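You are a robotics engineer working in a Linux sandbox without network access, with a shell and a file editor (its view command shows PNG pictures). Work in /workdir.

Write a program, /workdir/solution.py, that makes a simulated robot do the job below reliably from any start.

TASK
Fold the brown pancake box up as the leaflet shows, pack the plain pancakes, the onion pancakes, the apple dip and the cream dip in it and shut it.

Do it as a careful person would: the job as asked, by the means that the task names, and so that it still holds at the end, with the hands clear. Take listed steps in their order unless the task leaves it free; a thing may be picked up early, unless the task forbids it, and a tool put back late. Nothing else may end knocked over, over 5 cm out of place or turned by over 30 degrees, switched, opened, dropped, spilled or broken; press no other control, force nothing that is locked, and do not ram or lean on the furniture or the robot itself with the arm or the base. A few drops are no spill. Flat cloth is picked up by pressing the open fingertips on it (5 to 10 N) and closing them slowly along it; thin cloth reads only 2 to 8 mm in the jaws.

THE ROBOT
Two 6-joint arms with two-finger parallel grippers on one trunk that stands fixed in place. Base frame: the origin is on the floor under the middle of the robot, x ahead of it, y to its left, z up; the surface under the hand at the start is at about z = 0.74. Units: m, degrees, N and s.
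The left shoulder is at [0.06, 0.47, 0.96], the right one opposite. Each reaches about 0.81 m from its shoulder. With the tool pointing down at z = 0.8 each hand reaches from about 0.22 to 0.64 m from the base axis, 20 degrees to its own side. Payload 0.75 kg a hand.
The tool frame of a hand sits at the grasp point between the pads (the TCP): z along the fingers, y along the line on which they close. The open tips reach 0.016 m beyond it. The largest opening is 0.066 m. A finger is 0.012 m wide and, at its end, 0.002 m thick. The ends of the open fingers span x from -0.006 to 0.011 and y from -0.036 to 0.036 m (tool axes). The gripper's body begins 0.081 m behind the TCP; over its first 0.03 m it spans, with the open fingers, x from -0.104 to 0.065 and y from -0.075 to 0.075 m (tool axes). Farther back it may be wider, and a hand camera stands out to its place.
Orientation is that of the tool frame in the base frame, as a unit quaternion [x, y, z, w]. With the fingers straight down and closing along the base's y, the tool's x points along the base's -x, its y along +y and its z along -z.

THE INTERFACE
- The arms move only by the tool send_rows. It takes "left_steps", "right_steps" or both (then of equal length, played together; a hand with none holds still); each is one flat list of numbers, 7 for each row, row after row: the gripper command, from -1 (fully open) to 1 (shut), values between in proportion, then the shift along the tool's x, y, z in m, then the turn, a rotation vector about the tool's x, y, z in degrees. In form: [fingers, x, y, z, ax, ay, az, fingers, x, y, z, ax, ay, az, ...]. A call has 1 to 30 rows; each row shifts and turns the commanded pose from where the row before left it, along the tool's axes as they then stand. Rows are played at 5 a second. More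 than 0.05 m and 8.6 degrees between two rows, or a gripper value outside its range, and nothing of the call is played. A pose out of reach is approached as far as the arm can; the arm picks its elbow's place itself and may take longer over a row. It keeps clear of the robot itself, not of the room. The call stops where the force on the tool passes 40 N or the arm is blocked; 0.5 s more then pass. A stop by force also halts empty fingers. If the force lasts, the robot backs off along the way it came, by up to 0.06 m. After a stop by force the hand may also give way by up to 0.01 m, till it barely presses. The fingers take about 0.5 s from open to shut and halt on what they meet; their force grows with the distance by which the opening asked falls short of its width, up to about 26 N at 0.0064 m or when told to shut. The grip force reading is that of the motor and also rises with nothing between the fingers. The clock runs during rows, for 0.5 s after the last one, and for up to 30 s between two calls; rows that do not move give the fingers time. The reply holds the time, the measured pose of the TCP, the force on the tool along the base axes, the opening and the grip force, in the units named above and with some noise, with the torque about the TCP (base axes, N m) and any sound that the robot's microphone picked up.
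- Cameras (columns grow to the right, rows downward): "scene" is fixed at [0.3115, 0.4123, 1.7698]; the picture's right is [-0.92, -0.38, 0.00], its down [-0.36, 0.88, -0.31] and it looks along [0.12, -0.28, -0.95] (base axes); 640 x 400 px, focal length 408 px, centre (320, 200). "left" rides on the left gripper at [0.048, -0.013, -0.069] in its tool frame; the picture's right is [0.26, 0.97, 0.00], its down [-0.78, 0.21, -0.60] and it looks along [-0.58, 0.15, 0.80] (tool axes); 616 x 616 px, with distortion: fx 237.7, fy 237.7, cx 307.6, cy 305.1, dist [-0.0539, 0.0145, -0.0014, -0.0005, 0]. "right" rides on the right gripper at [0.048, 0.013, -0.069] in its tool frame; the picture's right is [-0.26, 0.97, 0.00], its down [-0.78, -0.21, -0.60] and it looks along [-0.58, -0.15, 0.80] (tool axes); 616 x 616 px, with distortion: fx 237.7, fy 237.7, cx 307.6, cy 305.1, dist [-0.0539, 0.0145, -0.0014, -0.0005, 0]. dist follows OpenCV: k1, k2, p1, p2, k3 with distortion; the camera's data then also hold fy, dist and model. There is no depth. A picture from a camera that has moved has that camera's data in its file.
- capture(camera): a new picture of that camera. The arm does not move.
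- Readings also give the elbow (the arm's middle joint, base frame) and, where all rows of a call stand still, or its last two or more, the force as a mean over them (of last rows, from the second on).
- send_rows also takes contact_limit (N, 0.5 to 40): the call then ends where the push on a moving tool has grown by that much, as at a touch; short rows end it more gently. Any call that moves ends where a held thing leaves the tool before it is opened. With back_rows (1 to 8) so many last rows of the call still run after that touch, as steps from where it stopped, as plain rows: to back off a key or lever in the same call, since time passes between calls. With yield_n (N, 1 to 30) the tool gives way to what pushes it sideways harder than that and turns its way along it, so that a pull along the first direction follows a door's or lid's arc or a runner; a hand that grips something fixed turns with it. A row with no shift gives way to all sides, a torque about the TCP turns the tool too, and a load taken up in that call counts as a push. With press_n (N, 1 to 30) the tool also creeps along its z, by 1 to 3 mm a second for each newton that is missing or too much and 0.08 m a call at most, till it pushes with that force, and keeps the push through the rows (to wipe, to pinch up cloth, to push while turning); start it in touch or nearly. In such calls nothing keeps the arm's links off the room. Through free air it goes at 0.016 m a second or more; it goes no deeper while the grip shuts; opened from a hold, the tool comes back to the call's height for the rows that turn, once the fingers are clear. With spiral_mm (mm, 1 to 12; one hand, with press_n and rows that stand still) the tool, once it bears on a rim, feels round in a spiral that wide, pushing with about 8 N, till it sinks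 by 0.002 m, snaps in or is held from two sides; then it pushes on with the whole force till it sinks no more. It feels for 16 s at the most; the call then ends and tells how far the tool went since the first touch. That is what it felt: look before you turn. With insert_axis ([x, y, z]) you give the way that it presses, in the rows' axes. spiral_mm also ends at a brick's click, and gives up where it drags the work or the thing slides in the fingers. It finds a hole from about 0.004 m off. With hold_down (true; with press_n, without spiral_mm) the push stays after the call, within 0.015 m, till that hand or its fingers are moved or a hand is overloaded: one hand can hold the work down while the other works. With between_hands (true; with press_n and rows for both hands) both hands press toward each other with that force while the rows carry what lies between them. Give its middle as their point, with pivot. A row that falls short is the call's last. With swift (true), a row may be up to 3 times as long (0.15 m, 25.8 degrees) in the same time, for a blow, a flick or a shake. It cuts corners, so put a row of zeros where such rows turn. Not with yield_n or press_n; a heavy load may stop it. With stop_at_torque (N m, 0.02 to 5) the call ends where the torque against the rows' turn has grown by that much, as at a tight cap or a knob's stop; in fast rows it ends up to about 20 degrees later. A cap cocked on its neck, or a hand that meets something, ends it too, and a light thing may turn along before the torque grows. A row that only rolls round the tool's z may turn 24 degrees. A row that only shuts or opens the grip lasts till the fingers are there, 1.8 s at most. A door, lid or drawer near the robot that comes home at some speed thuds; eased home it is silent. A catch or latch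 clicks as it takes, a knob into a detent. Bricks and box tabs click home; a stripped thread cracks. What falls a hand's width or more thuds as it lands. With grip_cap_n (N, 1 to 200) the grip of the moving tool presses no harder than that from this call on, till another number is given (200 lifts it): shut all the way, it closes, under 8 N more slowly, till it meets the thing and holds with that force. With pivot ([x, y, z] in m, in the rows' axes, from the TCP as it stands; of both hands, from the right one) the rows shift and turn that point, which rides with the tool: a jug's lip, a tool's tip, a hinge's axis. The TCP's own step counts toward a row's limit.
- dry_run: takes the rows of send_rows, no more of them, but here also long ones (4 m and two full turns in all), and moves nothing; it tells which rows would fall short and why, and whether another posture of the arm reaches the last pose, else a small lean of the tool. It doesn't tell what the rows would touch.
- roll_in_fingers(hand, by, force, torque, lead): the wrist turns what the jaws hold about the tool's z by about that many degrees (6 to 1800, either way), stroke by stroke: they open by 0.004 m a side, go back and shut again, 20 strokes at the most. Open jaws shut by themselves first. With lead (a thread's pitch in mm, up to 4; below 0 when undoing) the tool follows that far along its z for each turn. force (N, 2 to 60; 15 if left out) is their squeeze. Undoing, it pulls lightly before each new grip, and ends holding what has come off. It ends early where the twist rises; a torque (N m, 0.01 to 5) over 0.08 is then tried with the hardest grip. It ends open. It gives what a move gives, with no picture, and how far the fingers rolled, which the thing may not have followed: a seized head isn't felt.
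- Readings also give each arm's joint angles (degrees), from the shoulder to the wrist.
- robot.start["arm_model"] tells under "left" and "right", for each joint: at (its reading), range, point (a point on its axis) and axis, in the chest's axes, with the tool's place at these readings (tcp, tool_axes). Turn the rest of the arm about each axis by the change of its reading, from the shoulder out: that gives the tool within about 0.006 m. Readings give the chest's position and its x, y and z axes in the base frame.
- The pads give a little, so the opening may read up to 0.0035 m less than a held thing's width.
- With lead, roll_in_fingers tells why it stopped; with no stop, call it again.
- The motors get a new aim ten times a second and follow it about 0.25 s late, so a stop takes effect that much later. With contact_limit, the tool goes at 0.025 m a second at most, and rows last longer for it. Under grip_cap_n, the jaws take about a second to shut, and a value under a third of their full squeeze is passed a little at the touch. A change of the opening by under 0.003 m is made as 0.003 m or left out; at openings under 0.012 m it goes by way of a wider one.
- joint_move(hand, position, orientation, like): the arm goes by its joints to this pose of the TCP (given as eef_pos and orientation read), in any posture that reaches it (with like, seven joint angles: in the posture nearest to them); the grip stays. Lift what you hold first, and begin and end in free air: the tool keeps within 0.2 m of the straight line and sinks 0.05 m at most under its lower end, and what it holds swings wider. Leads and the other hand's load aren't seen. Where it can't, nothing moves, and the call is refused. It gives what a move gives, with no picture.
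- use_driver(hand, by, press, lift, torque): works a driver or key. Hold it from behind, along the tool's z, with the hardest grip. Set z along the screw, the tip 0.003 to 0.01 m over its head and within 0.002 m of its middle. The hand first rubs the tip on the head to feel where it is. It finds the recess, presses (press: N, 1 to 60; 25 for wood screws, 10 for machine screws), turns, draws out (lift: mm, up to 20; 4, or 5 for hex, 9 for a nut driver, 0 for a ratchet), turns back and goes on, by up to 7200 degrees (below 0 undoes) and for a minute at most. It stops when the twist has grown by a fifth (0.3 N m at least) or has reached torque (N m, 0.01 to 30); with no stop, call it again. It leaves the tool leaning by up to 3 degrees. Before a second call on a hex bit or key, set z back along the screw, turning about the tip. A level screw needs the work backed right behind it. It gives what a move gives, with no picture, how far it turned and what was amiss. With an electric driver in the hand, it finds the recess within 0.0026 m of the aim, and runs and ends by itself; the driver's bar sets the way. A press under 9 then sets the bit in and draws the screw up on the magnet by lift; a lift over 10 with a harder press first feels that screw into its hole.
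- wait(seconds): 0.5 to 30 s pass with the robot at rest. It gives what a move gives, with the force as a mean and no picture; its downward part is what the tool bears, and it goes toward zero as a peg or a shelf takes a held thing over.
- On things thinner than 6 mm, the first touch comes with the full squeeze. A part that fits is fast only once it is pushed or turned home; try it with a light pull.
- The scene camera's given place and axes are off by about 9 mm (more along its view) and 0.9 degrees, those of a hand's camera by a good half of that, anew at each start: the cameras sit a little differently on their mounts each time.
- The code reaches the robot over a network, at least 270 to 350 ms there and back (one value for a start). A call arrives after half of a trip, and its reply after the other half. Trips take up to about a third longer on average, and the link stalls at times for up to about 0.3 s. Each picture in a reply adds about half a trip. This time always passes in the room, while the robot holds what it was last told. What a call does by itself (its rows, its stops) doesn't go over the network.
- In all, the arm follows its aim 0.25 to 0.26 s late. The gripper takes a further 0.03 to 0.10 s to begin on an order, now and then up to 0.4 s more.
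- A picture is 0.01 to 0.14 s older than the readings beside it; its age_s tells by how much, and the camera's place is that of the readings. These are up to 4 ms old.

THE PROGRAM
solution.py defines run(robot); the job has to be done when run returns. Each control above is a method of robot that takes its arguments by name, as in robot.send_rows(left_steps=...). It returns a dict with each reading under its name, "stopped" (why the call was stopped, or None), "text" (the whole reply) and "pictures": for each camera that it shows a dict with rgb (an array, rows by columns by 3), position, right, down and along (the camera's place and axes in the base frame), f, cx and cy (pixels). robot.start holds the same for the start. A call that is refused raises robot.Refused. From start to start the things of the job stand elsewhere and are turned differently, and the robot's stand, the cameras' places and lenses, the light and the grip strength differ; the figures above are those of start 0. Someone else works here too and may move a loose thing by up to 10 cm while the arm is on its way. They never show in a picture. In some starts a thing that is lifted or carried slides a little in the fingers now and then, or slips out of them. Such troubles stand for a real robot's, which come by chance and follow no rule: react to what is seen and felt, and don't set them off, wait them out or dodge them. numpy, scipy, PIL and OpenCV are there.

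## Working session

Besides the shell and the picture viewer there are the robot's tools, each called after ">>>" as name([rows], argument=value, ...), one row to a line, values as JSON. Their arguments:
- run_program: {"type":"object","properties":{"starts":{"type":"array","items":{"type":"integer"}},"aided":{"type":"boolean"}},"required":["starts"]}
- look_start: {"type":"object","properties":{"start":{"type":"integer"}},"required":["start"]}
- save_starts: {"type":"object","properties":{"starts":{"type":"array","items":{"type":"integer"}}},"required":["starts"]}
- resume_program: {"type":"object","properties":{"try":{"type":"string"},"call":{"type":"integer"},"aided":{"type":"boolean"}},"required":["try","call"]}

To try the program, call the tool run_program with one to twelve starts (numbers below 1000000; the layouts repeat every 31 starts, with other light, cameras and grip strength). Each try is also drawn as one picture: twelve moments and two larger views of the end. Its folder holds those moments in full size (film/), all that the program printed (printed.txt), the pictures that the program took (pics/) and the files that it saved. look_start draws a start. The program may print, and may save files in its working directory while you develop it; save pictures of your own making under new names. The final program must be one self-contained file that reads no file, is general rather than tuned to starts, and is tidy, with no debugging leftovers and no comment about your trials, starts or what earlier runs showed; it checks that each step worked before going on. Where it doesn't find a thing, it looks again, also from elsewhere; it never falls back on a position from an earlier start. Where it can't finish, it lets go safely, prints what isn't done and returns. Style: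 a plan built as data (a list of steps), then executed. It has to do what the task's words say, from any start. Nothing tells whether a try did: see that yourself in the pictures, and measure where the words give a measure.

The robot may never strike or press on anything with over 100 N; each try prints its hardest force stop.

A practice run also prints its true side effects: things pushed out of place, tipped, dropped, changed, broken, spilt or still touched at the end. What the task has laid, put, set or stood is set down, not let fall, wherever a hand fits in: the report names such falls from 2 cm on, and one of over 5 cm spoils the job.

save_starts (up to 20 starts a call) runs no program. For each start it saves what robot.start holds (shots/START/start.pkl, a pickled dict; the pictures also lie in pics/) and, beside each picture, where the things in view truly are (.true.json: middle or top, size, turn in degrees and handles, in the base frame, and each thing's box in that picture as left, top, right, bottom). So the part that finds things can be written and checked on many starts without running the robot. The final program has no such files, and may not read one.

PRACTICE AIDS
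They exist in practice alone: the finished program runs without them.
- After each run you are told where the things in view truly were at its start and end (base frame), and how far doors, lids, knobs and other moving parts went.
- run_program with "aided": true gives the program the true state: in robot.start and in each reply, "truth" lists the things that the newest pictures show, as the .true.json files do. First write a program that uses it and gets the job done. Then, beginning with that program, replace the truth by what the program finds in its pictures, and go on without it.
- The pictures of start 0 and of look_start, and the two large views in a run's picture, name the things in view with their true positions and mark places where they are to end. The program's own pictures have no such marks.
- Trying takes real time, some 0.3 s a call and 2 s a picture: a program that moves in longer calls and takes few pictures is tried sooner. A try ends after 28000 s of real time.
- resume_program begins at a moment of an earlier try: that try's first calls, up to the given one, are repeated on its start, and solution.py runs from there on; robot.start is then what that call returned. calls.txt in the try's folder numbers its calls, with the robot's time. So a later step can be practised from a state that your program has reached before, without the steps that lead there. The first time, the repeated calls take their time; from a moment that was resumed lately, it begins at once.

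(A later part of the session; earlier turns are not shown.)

>>> run_program(starts=[22,23,24])

```text
start 22: the program ran to its end; ended at 1565 s after 616 calls; force stops 0; side effects: none; picture: runs/072_start22/film.png
truly, at the start (base frame, m): brown pancake box middle [0.293, 0.255, 0.741], turned -82.0 degrees; plain pancakes middle [0.399, -0.053, 0.757], turned 7.0 degrees; brown pancake box inside top [0.297, 0.255, 0.743], turned -82.0 degrees; onion pancakes middle [0.491, -0.139, 0.757], turned 7.0 degrees; apple dip middle [0.48, -0.044, 0.757], turned 7.0 degrees; cream dip middle [0.41, -0.149, 0.757], turned 7.0 degrees; small red tray middle [0.445, -0.096, 0.746], turned 7.0 degrees; brown pancake box right outer wall middle [0.311, 0.121, 0.741], turned to 0.0 degrees (shut 90.0, open 0.0); brown pancake box right wall top middle [0.315, 0.086, 0.741], turned to 0.0 degrees (shut 90.0, open 0.0); brown pancake box right back ear middle [0.409, 0.138, 0.741], turned to 0.0 degrees (shut 90.0, open 0.0); brown pancake box right inner wall middle [0.32, 0.052, 0.741], turned to 0.0 degrees (shut 90.0, open 0.0); brown pancake box right front ear middle [0.212, 0.112, 0.741], turned to -0.0 degrees (shut 90.0, open 0.0); brown pancake box back wall middle [0.393, 0.268, 0.741], turned to -0.0 degrees (shut 90.0, open 0.0); brown pancake box front wall middle [0.194, 0.241, 0.741], turned to 0.0 degrees (shut 90.0, open 0.0); brown pancake box right lid wing middle [0.508, 0.166, 0.741], turned to 0.0 degrees (shut 90.0, open 0.0); brown pancake box lid middle [0.491, 0.281, 0.741], turned to 0.0 degrees (shut 90.0, open 0.0)
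truly, at the end (base frame, m): brown pancake box left wall top middle [0.411, 0.297, 0.804], turned to 94.4 degrees (shut 90.0, open 0.0); small red tray middle [0.445, -0.096, 0.746], turned 7.0 degrees; brown pancake box left outer wall middle [0.411, 0.301, 0.773], turned to 89.6 degrees (shut 90.0, open 0.0); brown pancake box left lid wing middle [0.41, 0.289, 0.779], turned to 89.0 degrees (shut 90.0, open 0.0); brown pancake box left inner wall middle [0.411, 0.293, 0.773], turned to 85.0 degrees (shut 90.0, open 0.0); brown pancake box lid middle [0.416, 0.197, 0.802], turned to 90.7 degrees (shut 90.0, open 0.0); brown pancake box front wall middle [0.347, 0.193, 0.773], turned to 89.2 degrees (shut 90.0, open 0.0); brown pancake box right wall top middle [0.422, 0.097, 0.804], turned to 94.9 degrees (shut 90.0, open 0.0); brown pancake box tuck flap middle [0.35, 0.194, 0.772], turned to 88.9 degrees (shut 90.0, open 0.0); brown pancake box right outer wall middle [0.422, 0.094, 0.773], turned to 89.6 degrees (shut 90.0, open 0.0); brown pancake box right inner wall middle [0.421, 0.1, 0.773], turned to 85.4 degrees (shut 90.0, open 0.0); brown pancake box right lid wing middle [0.42, 0.106, 0.779], turned to 92.0 degrees (shut 90.0, open 0.0)
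truly, parts that move: brown pancake box right outer wall turns from 90 (shut) to 0 (open) degrees: 0 at the start, -3 to 90.4 on the way, 89.6 at the end; brown pancake box right wall top turns from 90 (shut) to 0 (open) degrees: 0 at the start, -0.3 to 97 on the way, 94.9 at the end; brown pancake box right back ear turns from 90 (shut) to 0 (open) degrees: 0 at the start, -27.8 to 157 on the way, 89.6 at the end; brown pancake box right inner wall turns from 90 (shut) to 0 (open) degrees: 0 at the start, 0 to 112 on the way, 85.4 at the end; brown pancake box right front ear turns from 90 (shut) to 0 (open) degrees: -0 at the start, -39.4 to 170.3 on the way, 89.6 at the end; brown pancake box back wall turns from 90 (shut) to 0 (open) degrees: -0 at the start, -0.2 to 152.6 on the way, 91.2 at the end; brown pancake box front wall turns from 90 (shut) to 0 (open) degrees: 0 at the start, 0 to 151.9 on the way, 89.2 at the end; brown pancake box right lid wing turns from 90 (shut) to 0 (open) degrees: 0 at the start, 0 to 172 on the way, 92 at the end
-7.3,2.0) F(-3,1,-8) op49.7 | 
#544 swung 130 l(-63,40,124) e(2.9,-1.4,4.5) F(-4,-6,1) op49.5 | 
#545 swung 166 l(-53,67,121) e(-1.1,1.4,3.7) F(-2,-7,4) op49.5 | 
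#546 eased l(-101,27,120) e(1.8,-1.9,2.8) F(2,-7,4) op49.7 | 
  fit [-4.2 -2.4 -1.8] 292 agree 0.82 left wing 91 lid -3
#553 looked l(-364,-98,224) e(-0.0,-0.2,4.4) F(0,0,4) op65.8 | 
== 34 bend the lid's right wing #553 t=1391 
#559 hold l(85,-21,62) e(-1.2,-4.6,-1.5) F(-3,-0,21) op59.8 | 
#561 behind r(-129,90,116) e(1.1,-1.8,0.3) F(-9,-10,5) op49.9 | 
#562 swung 15 r(-128,49,113) e(5.5,-6.5,-2.5) F(5,15,-9) op50.6 | 
#563 swung 30 r(-124,39,111) e(6.5,-7.6,-4.0) F(8,15,-11) op50.6 | 
#564 swung 50 r(-117,30,111) e(3.6,-6.0,-4.9) F(0,6,-9) op50.6 | 
#565 swung 90 r(-84,16,120) e(10.0,-13.4,1.1) F(-13,-10,4) op49.9 | 
#566 swung 130 r(-66,43,121) e(0.7,0.0,0.5) F(-13,-10,6) op49.7 | 
#567 swung 166 r(-57,74,118) e(-5.9,7.1,-0.0) F(-11,-11,7) op49.5 | 
#568 eased r(-102,32,118) e(0.8,0.6,-0.6) F(12,11,-8) op49.9 | 
  fit [ 2.7  2.  -0.4] 317 agree 0.85 right wing 92 lid -2
#578 looked l(-364,-101,224) e(-0.4,-1.0,3.8) F(-1,-1,4) op65.8 | 
== 35 lower the lid #578 t=1461 
#581 hold r(99,-17,65) e(-1.4,-2.4,-1.3) F(-3,3,26) op60.1 | 
#583 behind l(-19,90,177) e(1.5,-3.2,4.5) F(1,1,4) op0.0 | 
#584 broken l(-19,28,169) e(1.5,-3.9,0.9) F(9,15,-1) op0.0 | 
#585 lowered l(-19,-15,141) e(1.3,-2.3,2.2) F(8,12,-1) op0.0 | 
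#586 far l(-20,-34,113) e(0.5,-2.9,2.9) F(0,3,6) op0.0 | 
#587 eased l(-20,12,163) e(-0.1,-2.5,2.7) F(-7,-10,-0) op0.0 | 
  fit [-1.6 -0.9  0.1] 303 agree 0.89 lid 35
#593 looked l(-200,-20,122) e(1.1,-1.6,1.6) F(-1,2,2) op66.0 | 
== 36 shut the lid #593 t=1509 
#597 astride l(-20,-8,133) e(0.0,-4.8,0.5) F(7,10,-0) op56.1 | 
#598 astride l(-20,-14,128) e(0.3,-6.4,0.7) F(8,8,0) op46.2 | 
#599 astride l(-19,-19,123) e(1.1,-7.8,0.2) F(8,5,-1) op39.8 | 
#600 astride l(-19,-26,112) e(1.5,-8.2,0.4) F(1,-3,7) op37.4 | 
#601 astride l(-19,-30,101) e(1.3,-6.9,0.6) F(-7,-9,5) op38.1 | 
#602 astride l(-19,-30,93) e(1.0,-3.8,2.3) F(-6,-5,3) op40.9 | 
#603 freed l(-23,-31,84) e(-2.7,-2.3,0.4) F(-5,-4,2) op66.0 | 
#604 down l(-23,-34,67) e(-3.0,-4.0,-0.7) F(-1,1,7) op66.0 | 
#605 pushed l(-24,-35,63) e(-3.6,-5.2,-5.1) F(-1,0,4) op66.0 | 
#606 off l(-20,-38,120) e(-0.3,-3.9,1.6) F(0,2,-8) op65.8 | 
  fit [ 0.2 -0.3 -0.1] 441 agree 0.88 lid 86
#614 looked l(-202,-24,123) e(-2.2,-3.6,2.7) F(-2,2,4) op65.8 | 
== 37 take the hands away #614 t=1559 
The box is folded, packed and shut.
== end  #616 t=1565

start 23: the program ran to its end; ended at 337 s after 136 calls; force stops 0; side effects: none; picture: runs/072_start23/film.png
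truly, at the start (base frame, m): brown pancake box middle [0.402, 0.147, 0.741], turned -58.0 degrees; plain pancakes middle [0.458, -0.313, 0.757], turned 128.0 degrees; brown pancake box inside top [0.406, 0.149, 0.743], turned -58.0 degrees; onion pancakes middle [0.484, -0.19, 0.757], turned 128.0 degrees; apple dip middle [0.408, -0.249, 0.757], turned 128.0 degrees; cream dip middle [0.534, -0.254, 0.757], turned 128.0 degrees; small red tray middle [0.471, -0.251, 0.746], turned 128.0 degrees; brown pancake box front wall middle [0.317, 0.094, 0.741], turned to 0.0 degrees (shut 90.0, open 0.0); brown pancake box right front ear middle [0.387, -0.017, 0.741], turned to -0.0 degrees (shut 90.0, open 0.0); brown pancake box right outer wall middle [0.473, 0.032, 0.741], turned to 0.0 degrees (shut 90.0, open 0.0); brown pancake box right wall top middle [0.492, 0.002, 0.741], turned to 0.0 degrees (shut 90.0, open 0.0); brown pancake box left front ear middle [0.249, 0.206, 0.741], turned to -0.0 degrees (shut 90.0, open 0.0); brown pancake box right inner wall middle [0.51, -0.027, 0.741], turned to 0.0 degrees (shut 90.0, open 0.0); brown pancake box back wall middle [0.488, 0.199, 0.741], turned to -0.0 degrees (shut 90.0, open 0.0); brown pancake box left outer wall middle [0.331, 0.261, 0.741], turned to 0.0 degrees (shut 90.0, open 0.0); brown pancake box right back ear middle [0.556, 0.087, 0.741], turned to 0.0 degrees (shut 90.0, open 0.0)
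truly, at the end (base frame, m): brown pancake box middle [0.402, 0.147, 0.741], turned -58.0 degrees; plain pancakes middle [0.458, -0.313, 0.757], turned 128.0 degrees; brown pancake box inside top [0.406, 0.149, 0.743], turned -58.0 degrees; onion pancakes middle [0.484, -0.19, 0.757], turned 128.0 degrees; apple dip middle [0.408, -0.249, 0.757], turned 128.0 degrees; cream dip middle [0.534, -0.254, 0.757], turned 128.0 degrees; small red tray middle [0.471, -0.251, 0.746], turned 128.0 degrees; brown pancake box left inner wall middle [0.295, 0.32, 0.741], turned to 0.0 degrees (shut 90.0, open 0.0); brown pancake box right front ear middle [0.387, -0.017, 0.741], turned to -0.0 degrees (shut 90.0, open 0.0); brown pancake box left wall top middle [0.313, 0.291, 0.741], turned to 0.0 degrees (shut 90.0, open 0.0); brown pancake box left back ear middle [0.418, 0.31, 0.741], turned to 0.0 degrees (shut 90.0, open 0.0); brown pancake box left lid wing middle [0.513, 0.351, 0.741], turned to 0.0 degrees (shut 90.0, open 0.0); brown pancake box left outer wall middle [0.331, 0.261, 0.741], turned to 0.0 degrees (shut 90.0, open 0.0); brown pancake box right inner wall middle [0.51, -0.027, 0.741], turned to 0.0 degrees (shut 90.0, open 0.0); brown pancake box right wall top middle [0.492, 0.002, 0.741], turned to 0.0 degrees (shut 90.0, open 0.0); brown pancake box right outer wall middle [0.473, 0.032, 0.741], turned to 0.0 degrees (shut 90.0, open 0.0)
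truly, parts that move: brown pancake box front wall turns from 90 (shut) to 0 (open) degrees: 0 at the start, 0 to 0 on the way, 0 at the end; brown pancake box right front ear turns from 90 (shut) to 0 (open) degrees: -0 at the start, -0 to -0 on the way, -0 at the end; brown pancake box right outer wall turns from 90 (shut) to 0 (open) degrees: 0 at the start, 0 to 0 on the way, 0 at the end; brown pancake box right wall top turns from 90 (shut) to 0 (open) degrees: 0 at the start, 0 to 0 on the way, 0 at the end; brown pancake box left front ear turns from 90 (shut) to 0 (open) degrees: -0 at the start, -0 to -0 on the way, -0 at the end; brown pancake box right inner wall turns from 90 (shut) to 0 (open) degrees: 0 at the start, 0 to 0 on the way, 0 at the end; brown pancake box back wall turns from 90 (shut) to 0 (open) degrees: -0 at the start, -0 to -0 on the way, -0 at the end; brown pancake box left outer wall turns from 90 (shut) to 0 (open) degrees: 0 at the start, 0 to 0 on the way, 0 at the end
 0.97 0.99] box 0.4176544850448917 0.14050206901384635 -59.16768818318834
twist 0.22962311528752366 shift [-23.49  -2.2    0.  ]
Could not find the flat box: the two hands find the box in different places.
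== 0'' find the flat box #68 t=167 
calib [ 0.02 -0.29 -0.2   3.09  1.98 -0.34 -1.77  3.35 -1.64 -2.78  0.26 -0.16  0.02  1.76  1.9  -0.05] 1742
left agree [1.   0.99 0.99 1.   1.   0.99 0.99 1.  ] box 0.3915405052138028 0.1392819621085689 -58.98331589474691
calib [-0.03  0.37 -0.28 -2.74 -2.05 -2.16 -0.58  1.29 -2.03 -1.52  0.1  -0.43 -0.03 -0.93  3.43 -0.29] 1450
right agree [1.   1.   1.   0.98 0.98 0.99] box 0.41855425408832675 0.14035728152056434 -59.274226050699546
twist 0.2909101559526377 shift [-23.91  -2.89   0.  ]
Could not find the flat box: the two hands find the box in different places.
== 0''' find the flat box #102 t=252 
calib [-0.   -0.3  -0.19  3.08  2.   -0.37 -1.63  3.41 -1.63 -2.51  0.26 -0.19  0.02  2.04 -2.26 -0.  ] 1764
left agree [1.   0.99 0.99 0.99 1.   0.99 0.99 0.99] box 0.3916430307640058 0.1396718221321081 -58.986602263145585
calib [-0.03  0.28 -0.11 -2.76 -2.12 -2.19  0.23  1.28 -2.04 -0.89  0.11 -0.44 -0.03 -1.04  2.7  -0.26] 1437
right agree [0.99 1.   0.99 1.   0.98 0.99] box 0.41854742612028106 0.14001983696113637 -59.24793602810072
twist 0.2613337649551326 shift [-24.12  -1.98   0.  ]
Could not find the flat box: the two hands find the box in different places.
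Stopped, since 4 tries to find the flat box have failed. Not done: find the flat box; lift the left back ear; raise the back wall; lift the left inner wall; lift the front wall; raise the front wall; crease the front wall; crease the back wall; swing in the left back ear; swing in the left front ear; square the left back ear; square the left front ear; stand the long walls upright for the left end; raise the left outer wall; roll the left inner wall down; press the left tabs home; turn the box round; lift the right inner wall; swing in the right back ear; swing in the right front ear; square the right back ear; square the right front ear; stand the long walls upright for the right end; raise the right outer wall; roll the right inner wall down; press the right tabs home; turn the box back; pack the plain pancakes; pack the onion pancakes; pack the apple dip; pack the cream dip; see that all four tubs are in the box; bend the lid's end flap; bend the lid's left wing; bend the lid's right wing; lower the lid; shut the lid; take the hands away.
== end  #136 t=337

start 24: the program ran to its end; ended at 333 s after 136 calls; force stops 0; side effects: none; picture: runs/072_start24/film.png
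truly, at the start (base frame, m): brown pancake box middle [0.305, 0.184, 0.741], turned -73.0 degrees; plain pancakes middle [0.514, -0.215, 0.757], turned 180.0 degrees; brown pancake box inside top [0.308, 0.185, 0.743], turned -73.0 degrees; onion pancakes middle [0.433, -0.119, 0.757], turned 180.0 degrees; apple dip middle [0.432, -0.215, 0.757], turned 180.0 degrees; cream dip middle [0.515, -0.119, 0.757], turned 180.0 degrees; brown pancake box right outer wall middle [0.343, 0.054, 0.741], turned to 0.0 degrees (shut 90.0, open 0.0); brown pancake box right wall top middle [0.353, 0.021, 0.741], turned to 0.0 degrees (shut 90.0, open 0.0); brown pancake box right back ear middle [0.437, 0.086, 0.741], turned to 0.0 degrees (shut 90.0, open 0.0); brown pancake box back wall middle [0.401, 0.212, 0.741], turned to -0.0 degrees (shut 90.0, open 0.0); brown pancake box right front ear middle [0.247, 0.03, 0.741], turned to -0.0 degrees (shut 90.0, open 0.0); brown pancake box front wall middle [0.209, 0.155, 0.741], turned to 0.0 degrees (shut 90.0, open 0.0); brown pancake box right inner wall middle [0.363, -0.012, 0.741], turned to 0.0 degrees (shut 90.0, open 0.0); small red tray middle [0.474, -0.167, 0.746], turned 180.0 degrees; brown pancake box right lid wing middle [0.531, 0.13, 0.741], turned to 0.0 degrees (shut 90.0, open 0.0); brown pancake box lid middle [0.496, 0.241, 0.741], turned to 0.0 degrees (shut 90.0, open 0.0)
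truly, at the end (base frame, m): brown pancake box middle [0.305, 0.184, 0.741], turned -73.0 degrees; plain pancakes middle [0.514, -0.215, 0.757], turned 180.0 degrees; brown pancake box inside top [0.308, 0.185, 0.743], turned -73.0 degrees; onion pancakes middle [0.433, -0.119, 0.757], turned 180.0 degrees; apple dip middle [0.432, -0.215, 0.757], turned 180.0 degrees; cream dip middle [0.515, -0.119, 0.757], turned 180.0 degrees; brown pancake box left inner wall middle [0.246, 0.379, 0.741], turned to 0.0 degrees (shut 90.0, open 0.0); small red tray middle [0.474, -0.167, 0.746], turned 180.0 degrees; brown pancake box left wall top middle [0.256, 0.346, 0.741], turned to 0.0 degrees (shut 90.0, open 0.0); brown pancake box left back ear middle [0.362, 0.337, 0.741], turned to 0.0 degrees (shut 90.0, open 0.0); brown pancake box left outer wall middle [0.266, 0.313, 0.741], turned to 0.0 degrees (shut 90.0, open 0.0); brown pancake box left lid wing middle [0.464, 0.352, 0.741], turned to 0.0 degrees (shut 90.0, open 0.0); brown pancake box right inner wall middle [0.363, -0.012, 0.741], turned to 0.0 degrees (shut 90.0, open 0.0); brown pancake box right wall top middle [0.353, 0.021, 0.741], turned to 0.0 degrees (shut 90.0, open 0.0); brown pancake box left front ear middle [0.172, 0.281, 0.741], turned to -0.0 degrees (shut 90.0, open 0.0); brown pancake box right front ear middle [0.247, 0.03, 0.741], turned to -0.0 degrees (shut 90.0, open 0.0)
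truly, parts that move: brown pancake box right outer wall turns from 90 (shut) to 0 (open) degrees: 0 at the start, 0 to 0 on the way, 0 at the end; brown pancake box right wall top turns from 90 (shut) to 0 (open) degrees: 0 at the start, 0 to 0 on the way, 0 at the end; brown pancake box right back ear turns from 90 (shut) to 0 (open) degrees: 0 at the start, 0 to 0 on the way, 0 at the end; brown pancake box back wall turns from 90 (shut) to 0 (open) degrees: -0 at the start, -0 to -0 on the way, -0 at the end; brown pancake box right front ear turns from 90 (shut) to 0 (open) degrees: -0 at the start, -0 to -0 on the way, -0 at the end; brown pancake box front wall turns from 90 (shut) to 0 (open) degrees: 0 at the start, 0 to 0 on the way, 0 at the end; brown pancake box right inner wall turns from 90 (shut) to 0 (open) degrees: 0 at the start, 0 to 0 on the way, 0 at the end; brown pancake box right lid wing turns from 90 (shut) to 0 (open) degrees: 0 at the start, 0 to 0 on the way, 0 at the end
9 0.98 0.99 0.99 0.99 0.99] box 0.307115949960633 0.1798382813763735 -74.07326465914856
twist 1.6134056586353864 shift [22.6   7.12  0.  ]
Could not find the flat box: the two hands find the box in different places.
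== 0'' find the flat box #68 t=166 
calib [-0.02  0.22  0.15 -4.64  0.2  -1.64  1.26 -1.95  0.02  0.98 -0.08  0.02  0.05 -2.56 -2.11  0.14] 1487
left agree [1.   0.97 0.98 0.98 0.99 1.   0.99 0.98] box 0.31141107281520636 0.1933429125963182 -72.32066348566713
calib [-0.02 -0.08  0.08 -2.23  1.68  0.48 -3.4  -5.64 -3.57 -2.5   0.08 -0.22  0.04 -1.45 -1.42  0.26] 1315
right agree [0.98 0.99 0.98 1.   0.99 0.98] box 0.3073094282277735 0.1792798316719925 -74.0632623611589
twist 1.7425988754917796 shift [23.96  6.85  0.  ]
Could not find the flat box: the two hands find the box in different places.
== 0''' find the flat box #102 t=250 
calib [-0.02  0.16  0.17 -4.66  0.24 -1.65  0.56 -1.76 -0.01  0.74 -0.07  0.02  0.05 -2.77 -1.37  0.  ] 1481
left agree [0.99 0.97 0.99 0.99 0.98 0.99 0.97 0.97] box 0.3112839622617834 0.1934836747332986 -72.31962795544061
calib [-0.02 -0.06  0.03 -2.26  1.71  0.54 -4.17 -5.26 -3.43 -3.07  0.05 -0.26  0.04 -1.28 -1.44  0.21] 1313
right agree [0.99 0.99 0.97 1.   0.99 0.99] box 0.30735249453156516 0.17910747662369433 -74.10495434547302
twist 1.7853263900324094 shift [24.27  6.99  0.  ]
Could not find the flat box: the two hands find the box in different places.
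Stopped, since 4 tries to find the flat box have failed. Not done: find the flat box; lift the left back ear; raise the back wall; lift the left inner wall; lift the front wall; raise the front wall; crease the front wall; crease the back wall; swing in the left back ear; swing in the left front ear; square the left back ear; square the left front ear; stand the long walls upright for the left end; raise the left outer wall; roll the left inner wall down; press the left tabs home; turn the box round; lift the right inner wall; swing in the right back ear; swing in the right front ear; square the right back ear; square the right front ear; stand the long walls upright for the right end; raise the right outer wall; roll the right inner wall down; press the right tabs home; turn the box back; pack the plain pancakes; pack the onion pancakes; pack the apple dip; pack the cream dip; see that all four tubs are in the box; bend the lid's end flap; bend the lid's left wing; bend the lid's right wing; lower the lid; shut the lid; take the hands away.
== end  #136 t=333
```

```bash
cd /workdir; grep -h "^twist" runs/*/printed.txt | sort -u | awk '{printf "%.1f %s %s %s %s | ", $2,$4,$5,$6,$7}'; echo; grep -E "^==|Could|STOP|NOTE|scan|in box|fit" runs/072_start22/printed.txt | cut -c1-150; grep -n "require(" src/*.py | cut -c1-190
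```

```text
-0.2 [ 8.9 -4.7 0. | -0.3 [-6.02 3.88 0. ] | -0.3 [-7.5 4.05 0. ] | -0.8 [-10.09 2.63 0. ] | -1.1 [11.92 -5.5 0. ] | -1.3 [-16.87 -9.21 0. ] | -1.6 [-16.26 -7.47 0. ] | 0.1 [-22.07 -0.98 0. ] | 0.1 [-3.03 -1.2 0. ] | 0.2 [2.39 0.16 0. ] | 0.2 [-23.49 -2.2 0. ] | 0.3 [-24.12 -1.98 0. ] | 0.3 [-23.91 -2.89 0. ] | 1.1 [17.04 5.04 0. ] | 1.1 [19.44 6.87 0. ] | 1.5 [2.61 3.17 0. ] | 1.6 [1.32 3.69 0. ] | 1.6 [22.6 7.12 0. ] | 1.7 [23.96 6.85 0. ] | 1.8 [24.27 6.99 0. ] | 
== 0 find the flat box #0 t=0 
== 1 lift the left back ear #34 t=81 
  fit [-0.4 -0.3 -0. ] 100 agree 0.99
  fit [-2.4  1.   0.3] 452 agree 1.00 left back ear 20
== 2 raise the back wall #49 t=116 
  fit [-5.5 -4.8 -2.1] 239 agree 0.99 back wall 53
== 3 lift the left inner wall #69 t=167 
  fit [1.3 0.5 0.3] 57 agree 0.93 back wall 55
  fit [-1.5  2.1 -0.2] 221 agree 0.99 left inner 20 back wall 53
== 4 lift the front wall #82 t=201 
  fit [ 0.5 -0.4  0.5] 62 agree 0.97 back wall 53
  fit [-3.   0.2 -0.5] 209 agree 1.00 front wall 19 back wall 53
== 5 raise the front wall #95 t=240 
  fit [ 5.4  0.3 -1.1] 185 agree 0.98 front wall 66 back wall 53
== 6 crease the front wall #107 t=279 
  fit [ 0.2 -0.3 -0.1] 192 agree 0.99 front wall 90 left front ear -19 back wall 53
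== 7 crease the back wall #124 t=324 
  fit [-3.4  1.   1.1] 194 agree 0.98 back wall 86 left back ear -11 front wall 90
  fit [-3.   0.3  0.8] 217 agree 0.99 back wall 90 left back ear -21 front wall 90
== 8 swing in the left back ear #153 t=401 
== 9 swing in the left front ear #160 t=429 
  fit [ 0.2 -0.2 -0. ] 211 agree 0.99 left back ear 89 left front ear 90 front wall 84 back wall 81
== 10 square the left back ear #171 t=461 
== 11 square the left front ear #178 t=482 
== 12 stand the long walls upright for the left end #184 t=492 
  fit [1.1 0.2 0. ] 198 agree 1.00 front wall 90 back wall 89
== 13 raise the left outer wall #202 t=534 
== 14 roll the left inner wall down #212 t=566 
#217 STOP stopped in row 4 (left hand): the held thing left the tool; the commanded pose is now the measured one
#222 STOP stopped in row 4 (left hand): the held thing left the tool; the commanded pose is now the measured one
#224 NOTE heard: click, click
== 15 press the left tabs home #226 t=598 
== 16 turn the box round #233 t=612 
  fit [ 4.9  0.2 -1.5] 148 agree 0.90
  fit [-1.1  0.8  0.3] 211 agree 0.99 left back ear -23 left front ear -19
== 17 lift the right inner wall #256 t=669 
  fit [-0.8  0.1 -0.3] 30 agree 1.00
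  fit [0.7 2.9 0.3] 202 agree 0.98 left inner 23
== 18 swing in the right back ear #272 t=712 
== 19 swing in the right front ear #279 t=740 
  fit [-0.3 -0.3  0. ] 180 agree 0.99 left back ear 89 left front ear 88
== 20 square the right back ear #290 t=772 
== 21 square the right front ear #296 t=786 
== 22 stand the long walls upright for the right end #302 t=797 
== 23 raise the right outer wall #302 t=797 
== 24 roll the right inner wall down #312 t=826 
#317 STOP stopped in row 4 (left hand): the held thing left the tool; the commanded pose is now the measured one
#322 STOP stopped in row 4 (left hand): the held thing left the tool; the commanded pose is now the measured one
== 25 press the right tabs home #326 t=857 
#330 NOTE heard: click, click
== 26 turn the box back #334 t=873 
  fit [-1.1 -1.8  0.8] 122 agree 0.99
  fit [-0.2 -2.  -0.2] 109 agree 0.99
== 27 pack the plain pancakes #357 t=930 
  fit [0.2 0.1 0.1] 127 agree 0.99
in box {'apple dip': array([244.99,  49.75]), 'onion pancakes': array([340.52,  54.38]), 'cream dip': array([345.14, -26.11]), 'plain pancakes': array
== 28 pack the onion pancakes #392 t=1007 
  fit [-0.3 -0.3  0. ] 124 agree 0.96
in box {'apple dip': array([244.72,  50.04]), 'cream dip': array([344.86, -25.84]), 'plain pancakes': array([-35.64,  36.47]), 'onion pancakes': array
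== 29 pack the apple dip #426 t=1091 
  fit [ 0.4  0.2 -0. ] 126 agree 0.96
in box {'cream dip': array([345.02, -26.13]), 'plain pancakes': array([-35.72,  35.46]), 'onion pancakes': array([34.26, 32.79]), 'apple dip': array([
== 30 pack the cream dip #460 t=1174 
  fit [-0.3  0.  -0. ] 121 agree 0.98
in box {'onion pancakes': array([-34.91, -27.75]), 'cream dip': array([ 35.2 , -28.39])}
== 31 see that all four tubs are in the box #494 t=1257 
== 32 bend the lid's end flap #516 t=1296 
  fit [0.3 0.1 0.1] 131 agree 0.98
  fit [-1.7 -1.4  0.2] 349 agree 0.85 tuck 61 lid -1
== 33 bend the lid's left wing #537 t=1345 
  fit [-4.2 -2.4 -1.8] 292 agree 0.82 left wing 91 lid -3
== 34 bend the lid's right wing #553 t=1391 
  fit [ 2.7  2.  -0.4] 317 agree 0.85 right wing 92 lid -2
== 35 lower the lid #578 t=1461 
  fit [-1.6 -0.9  0.1] 303 agree 0.89 lid 35
== 36 shut the lid #593 t=1509 
  fit [ 0.2 -0.3 -0.1] 441 agree 0.88 lid 86
== 37 take the hands away #614 t=1559 
== end  #616 t=1565 
src/a_base.py:32:def require(condition, complaint, kind=Trouble):
src/b_arm.py:231:                require("left the tool" in why and not laden, f"the {self.name} arm was held up: {why}", Stalled)
src/b_arm.py:235:                require(miss < 7 * MM, f"the {self.name} arm does not get to its place")
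src/e_job.py:52:        require(matches > 500 and min(agreement([view], box) for view in views) > 0.72,
src/e_job.py:65:        require(abs(twist) < 3 and np.linalg.norm(shift) < 20 * MM, "the two hands find the box in different places")
src/e_job.py:109:            require(self.look_down(*panels), "the box is not to be found")
src/f_fold.py:45:        require(self.left.opening > 0.8, f"the {panel} slipped from the fingers")
src/f_fold.py:69:        require(self.locate([arm.look_from(pose(-8, 50, 8))]), "the box has been moved")
src/f_fold.py:79:        require(arm.opening > gap - 15, f"the {panel} slipped from the fingers")
src/f_fold.py:106:        require(arm.opening > 0.8, f"the {ear} was missed")
src/f_fold.py:258:        require(nipped > 0.8, f"the {end} ear does not stand in its place")
src/f_fold.py:320:        require(arm.clicks, "the tabs did not click")
src/f_fold.py:333:        require(arm.opening > 4, "the end wall was missed")
src/g_pack.py:45:        require(name in self.tubs, f"the {name} is not to be found")
src/g_pack.py:52:        require(name in found, f"the {name} is no longer there")
src/g_pack.py:55:        require(np.linalg.norm(found[name] - near) < 15 * MM, f"the {name} has been moved")
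src/g_pack.py:99:        require(arm.miss[2] < 6 * MM, f"a finger has come down on something beside the {name}")
src/g_pack.py:102:        require(arm.opening > 40, f"the {name} was missed")
src/g_pack.py:113:            require(arm.opening > 40, f"the {name} slipped from the fingers")
src/g_pack.py:129:        require(along > SIDE_CREASE or across < -WALL_CREASE, f"the {name} is out of reach")
src/g_pack.py:134:        require(axes is not None, f"there is no getting at the {name}")
src/g_pack.py:137:        require(onto is not None, f"there is no setting the {name} down before the box")
src/g_pack.py:155:        require(axes is not None, f"there is no getting at the {name}")
src/g_pack.py:172:        require(self.packed(name), f"the {name} is not in its place in the box")
src/g_pack.py:176:            require(self.packed(name), f"the {name} is not in its place in the box")
src/h_lid.py:15:        require(arm.opening > 0.8, "the tuck was missed")
src/h_lid.py:110:            require(self.left.miss[2] < 9 * MM, "the end flap has come down on the front wall")
src/i_plan.py:81:        require(not step.amiss(job.box), step.amiss(job.box))
src/i_plan.py:110:                require(failures[index] < TRIES, f"{TRIES} tries to {PLAN[index].what} have failed")
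```

View /workdir/runs/072_start22/film.png

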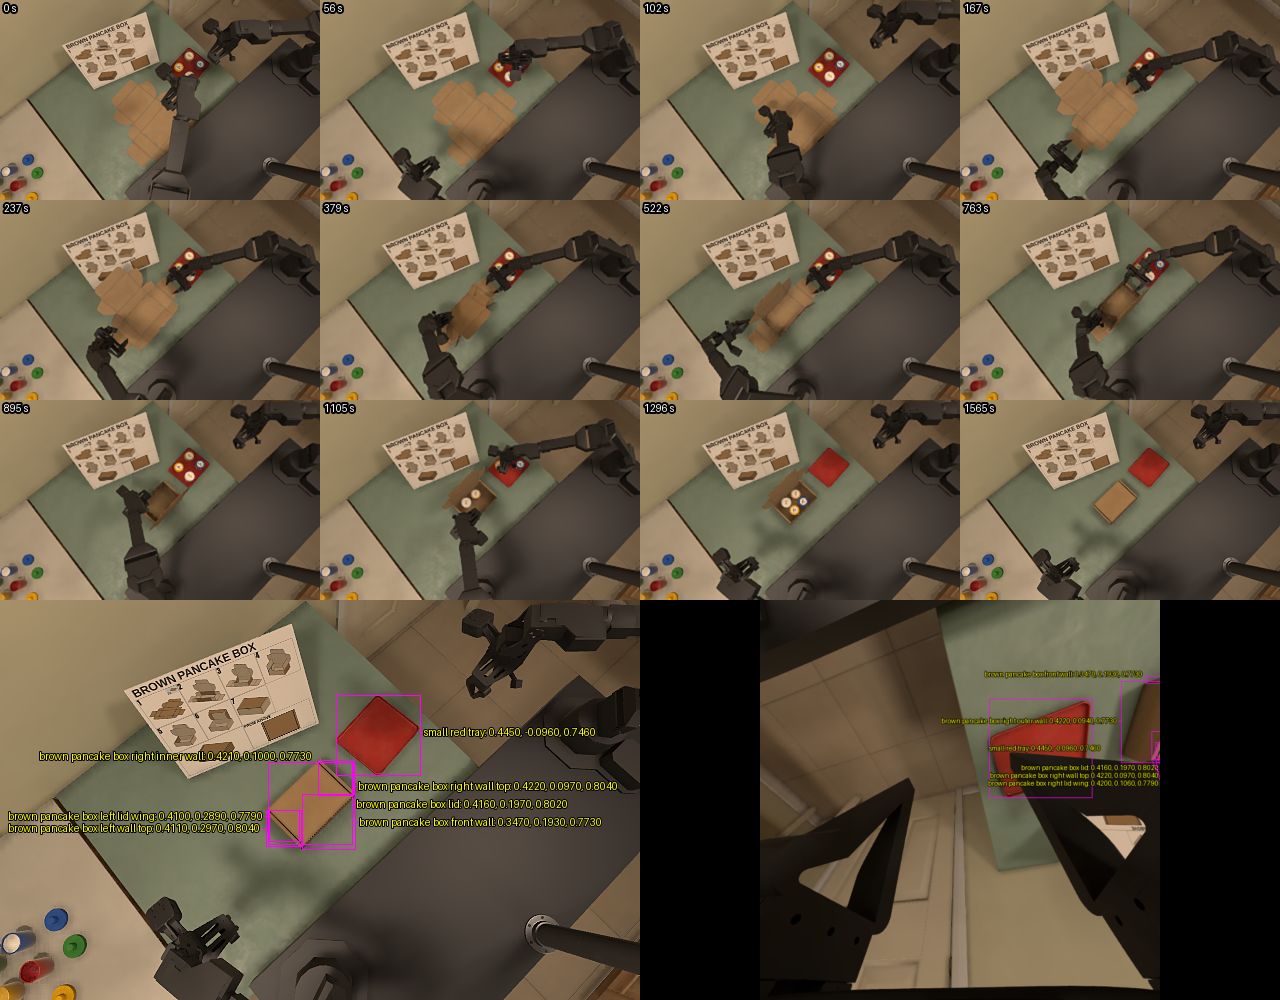

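```bash
cd /workdir && wc -l src/*.py && cat src/e_job.py
```

```text
   96 src/a_base.py
  303 src/b_arm.py
  115 src/c_box.py
  216 src/d_see.py
   48 src/d_tubs.py
  111 src/e_job.py
  352 src/f_fold.py
  176 src/g_pack.py
  147 src/h_lid.py
  115 src/i_plan.py
 1679 total


# ---------------------------------------------------------------- finding the box

REST = {"left": Pose([0.30, 0.56, 0.96], pointing(0, 90, -90), FULL_GAP),
        "right": Pose([0.33, -0.25, 0.99], pointing(0, 90, -90), FULL_GAP)}

# Where a hand looks at the box from: shift (m), height (m), azimuth, dip and roll.
SURVEYS = {"left": [(-0.06, 0.0, 0.20, 0, 90, -90), (0.02, -0.10, 0.15, 70, 90, -90), (0.03, 0.0, 0.13, 30, 55, 90),
                    (0.10, 0.08, 0.17, -150, 90, -90), (0.02, 0.14, 0.15, -80, 90, -90),
                    (0.0, 0.05, 0.12, -90, 50, 180), (0.03, 0.0, 0.13, -80, 55, 90), (0.0, 0.04, 0.13, 150, 70, 90)],
           "right": [(0.0, -0.02, 0.20, 90, 90, -90), (0.05, -0.05, 0.16, 135, 90, -90), (0.0, 0.06, 0.22, 20, 55, 135),
                     (-0.04, -0.02, 0.15, 50, 90, -90), (0.05, 0.08, 0.12, 100, 40, 0), (0.0, 0.10, 0.15, 90, 40, 90)]}
OVERHEAD = 280  # mm: clear of the upright lid
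OVERVIEWS = [(0.01, 0.0, OVERHEAD * MM, 0, 72, -90), (0.0, 0.06, OVERHEAD * MM, -30, 80, -90)]
LID_FLAPS = {"tuck", "left wing", "right wing"}


def viewpoints(centre, looks):
    return [Pose([centre[0] + x, centre[1] + y, TABLE + height], pointing(*angles), FULL_GAP)
            for x, y, height, *angles in looks]


class Finder:
    """Keeps track of the box. The worker is the arm at what is called the box's left end; the other one holds it."""

    def __init__(self, robot):
        self.robot = robot
        self.left, self.right = Arm(robot, "left"), Arm(robot, "right")
        self.left.partner, self.right.partner = self.right, self.left
        self.worker, self.box, self.tubs = self.left, Box(0.38, 0.25, -90), {}
        self.calibrated = self.seen = False
        self.holder = self.held = self.carried = None

    @property
    def near_box(self):
        """The nearest place to the box round which the left hand can move freely."""
        return np.clip(self.box.x, 0.36, 0.42), np.clip(self.box.y, 0.14, 0.36)

    def search_scene(self):
        self.box = search(View(self.robot.capture(camera="scene")["pictures"]["scene"]), self.box, 220, 180)[0]

    def survey(self, arm, centre):
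        """Look at the blank from all sides, to learn the arm's errors and the blank's place as this arm finds it."""
        poses = viewpoints(centre, SURVEYS[arm.name])
        arm.anchor(poses[0])
        views = [arm.look_from(pose) for pose in poses]
        box, matches = calibrate(arm, views, search(views[0], self.box, 130, 48)[0])
        arm.settle(FULL_GAP, arm.aim)
        arm.travel(REST[arm.name])
        print(arm.name, "agree", np.array([agreement([view], box) for view in views]), "box", box.x, box.y, box.yaw)  # dev
        require(matches > 500 and min(agreement([view], box) for view in views) > 0.72,
                "the flat box does not show clearly")
        return box

    def find_box(self):
        """Find the flat blank and make both arms agree on its place."""
        self.search_scene()
        self.box = self.survey(self.left, self.near_box)
        seen = self.survey(self.right, (0.36, 0.0))
        twist = self.box.yaw - seen.yaw
        foot = self.right.chain.points[0]
        shift = self.box.at(0, 0) - foot - turn(UP, twist) @ (seen.at(0, 0) - foot)
        print("twist", twist, "shift", shift * 1e3)  # dev
        require(abs(twist) < 3 and np.linalg.norm(shift) < 20 * MM, "the two hands find the box in different places")
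        self.right.chain = self.right.chain.corrected(np.eye(6)[0] * twist * self.right.chain.axes[0, 2], shift)
        self.right.settle(FULL_GAP, self.right.aim)
        self.calibrated = True

    def locate(self, views, *panels):
        """Fit where the box stands and how far these panels are folded; tell whether the pictures bear that out."""
        free = list(dict.fromkeys([*panels, *self.box.loose_walls]))
        box, matches = fit_box(views, self.box, free)
        for panel in dict.fromkeys(panels):
            fold = likeliest_fold(views, box, panel)
            if abs(fold - box.folds[panel]) > 12:
                print("scan", panel, fold)  # dev
                box, matches = max((box, matches), fit_box(views, box.but({panel: fold}), free),
                                   key=lambda fit: agreement(views, fit[0]))
        if matches < 25 or agreement(views, box) < 0.72:
            return False
        self.box = box
        return True

    def end_views(self, with_lid):
        first = ((-215, -10, 240), 38) if with_lid else ((-150, -10, 140), 65)
        return [self.left.look_from(Pose(self.box.at(*place), self.box.pointing(0, dip, 90), FULL_GAP))
                for place, dip in [first, ((-200, -20, 120), 48)]]

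    def overviews(self):
        with suppress(Trouble):
            self.left.travel(self.left.goal.aloft(OVERHEAD))
        views = [self.left.look_from(pose) for pose in viewpoints(self.near_box, OVERVIEWS)]
        self.left.travel(REST["left"].aloft(OVERHEAD), REST["left"])
        return views

    def look_down(self, *panels):
        """Seek the box in pictures from above; tell whether it shows in them."""
        views = self.overviews()
        self.box = search(views[0], self.box, 130, 48)[0]
        return self.locate(views, *panels, *["lid"] * bool(self.box.folds["back wall"] > 30))

    def inspect(self, *panels, lost=False):
        """Find the box and these folds anew: from its left end where that will do, else from above, else from afar."""
        squarely = self.box.folds["back wall"] > 30 and self.box.axes[1, 0] < -0.95
        end_on = squarely and not lost and not LID_FLAPS & set(panels)
        if not (end_on and self.locate(self.end_views("lid" in panels), *panels) or self.look_down(*panels)):
            self.search_scene()
            require(self.look_down(*panels), "the box is not to be found")
        self.seen = True
        say("looked")
```

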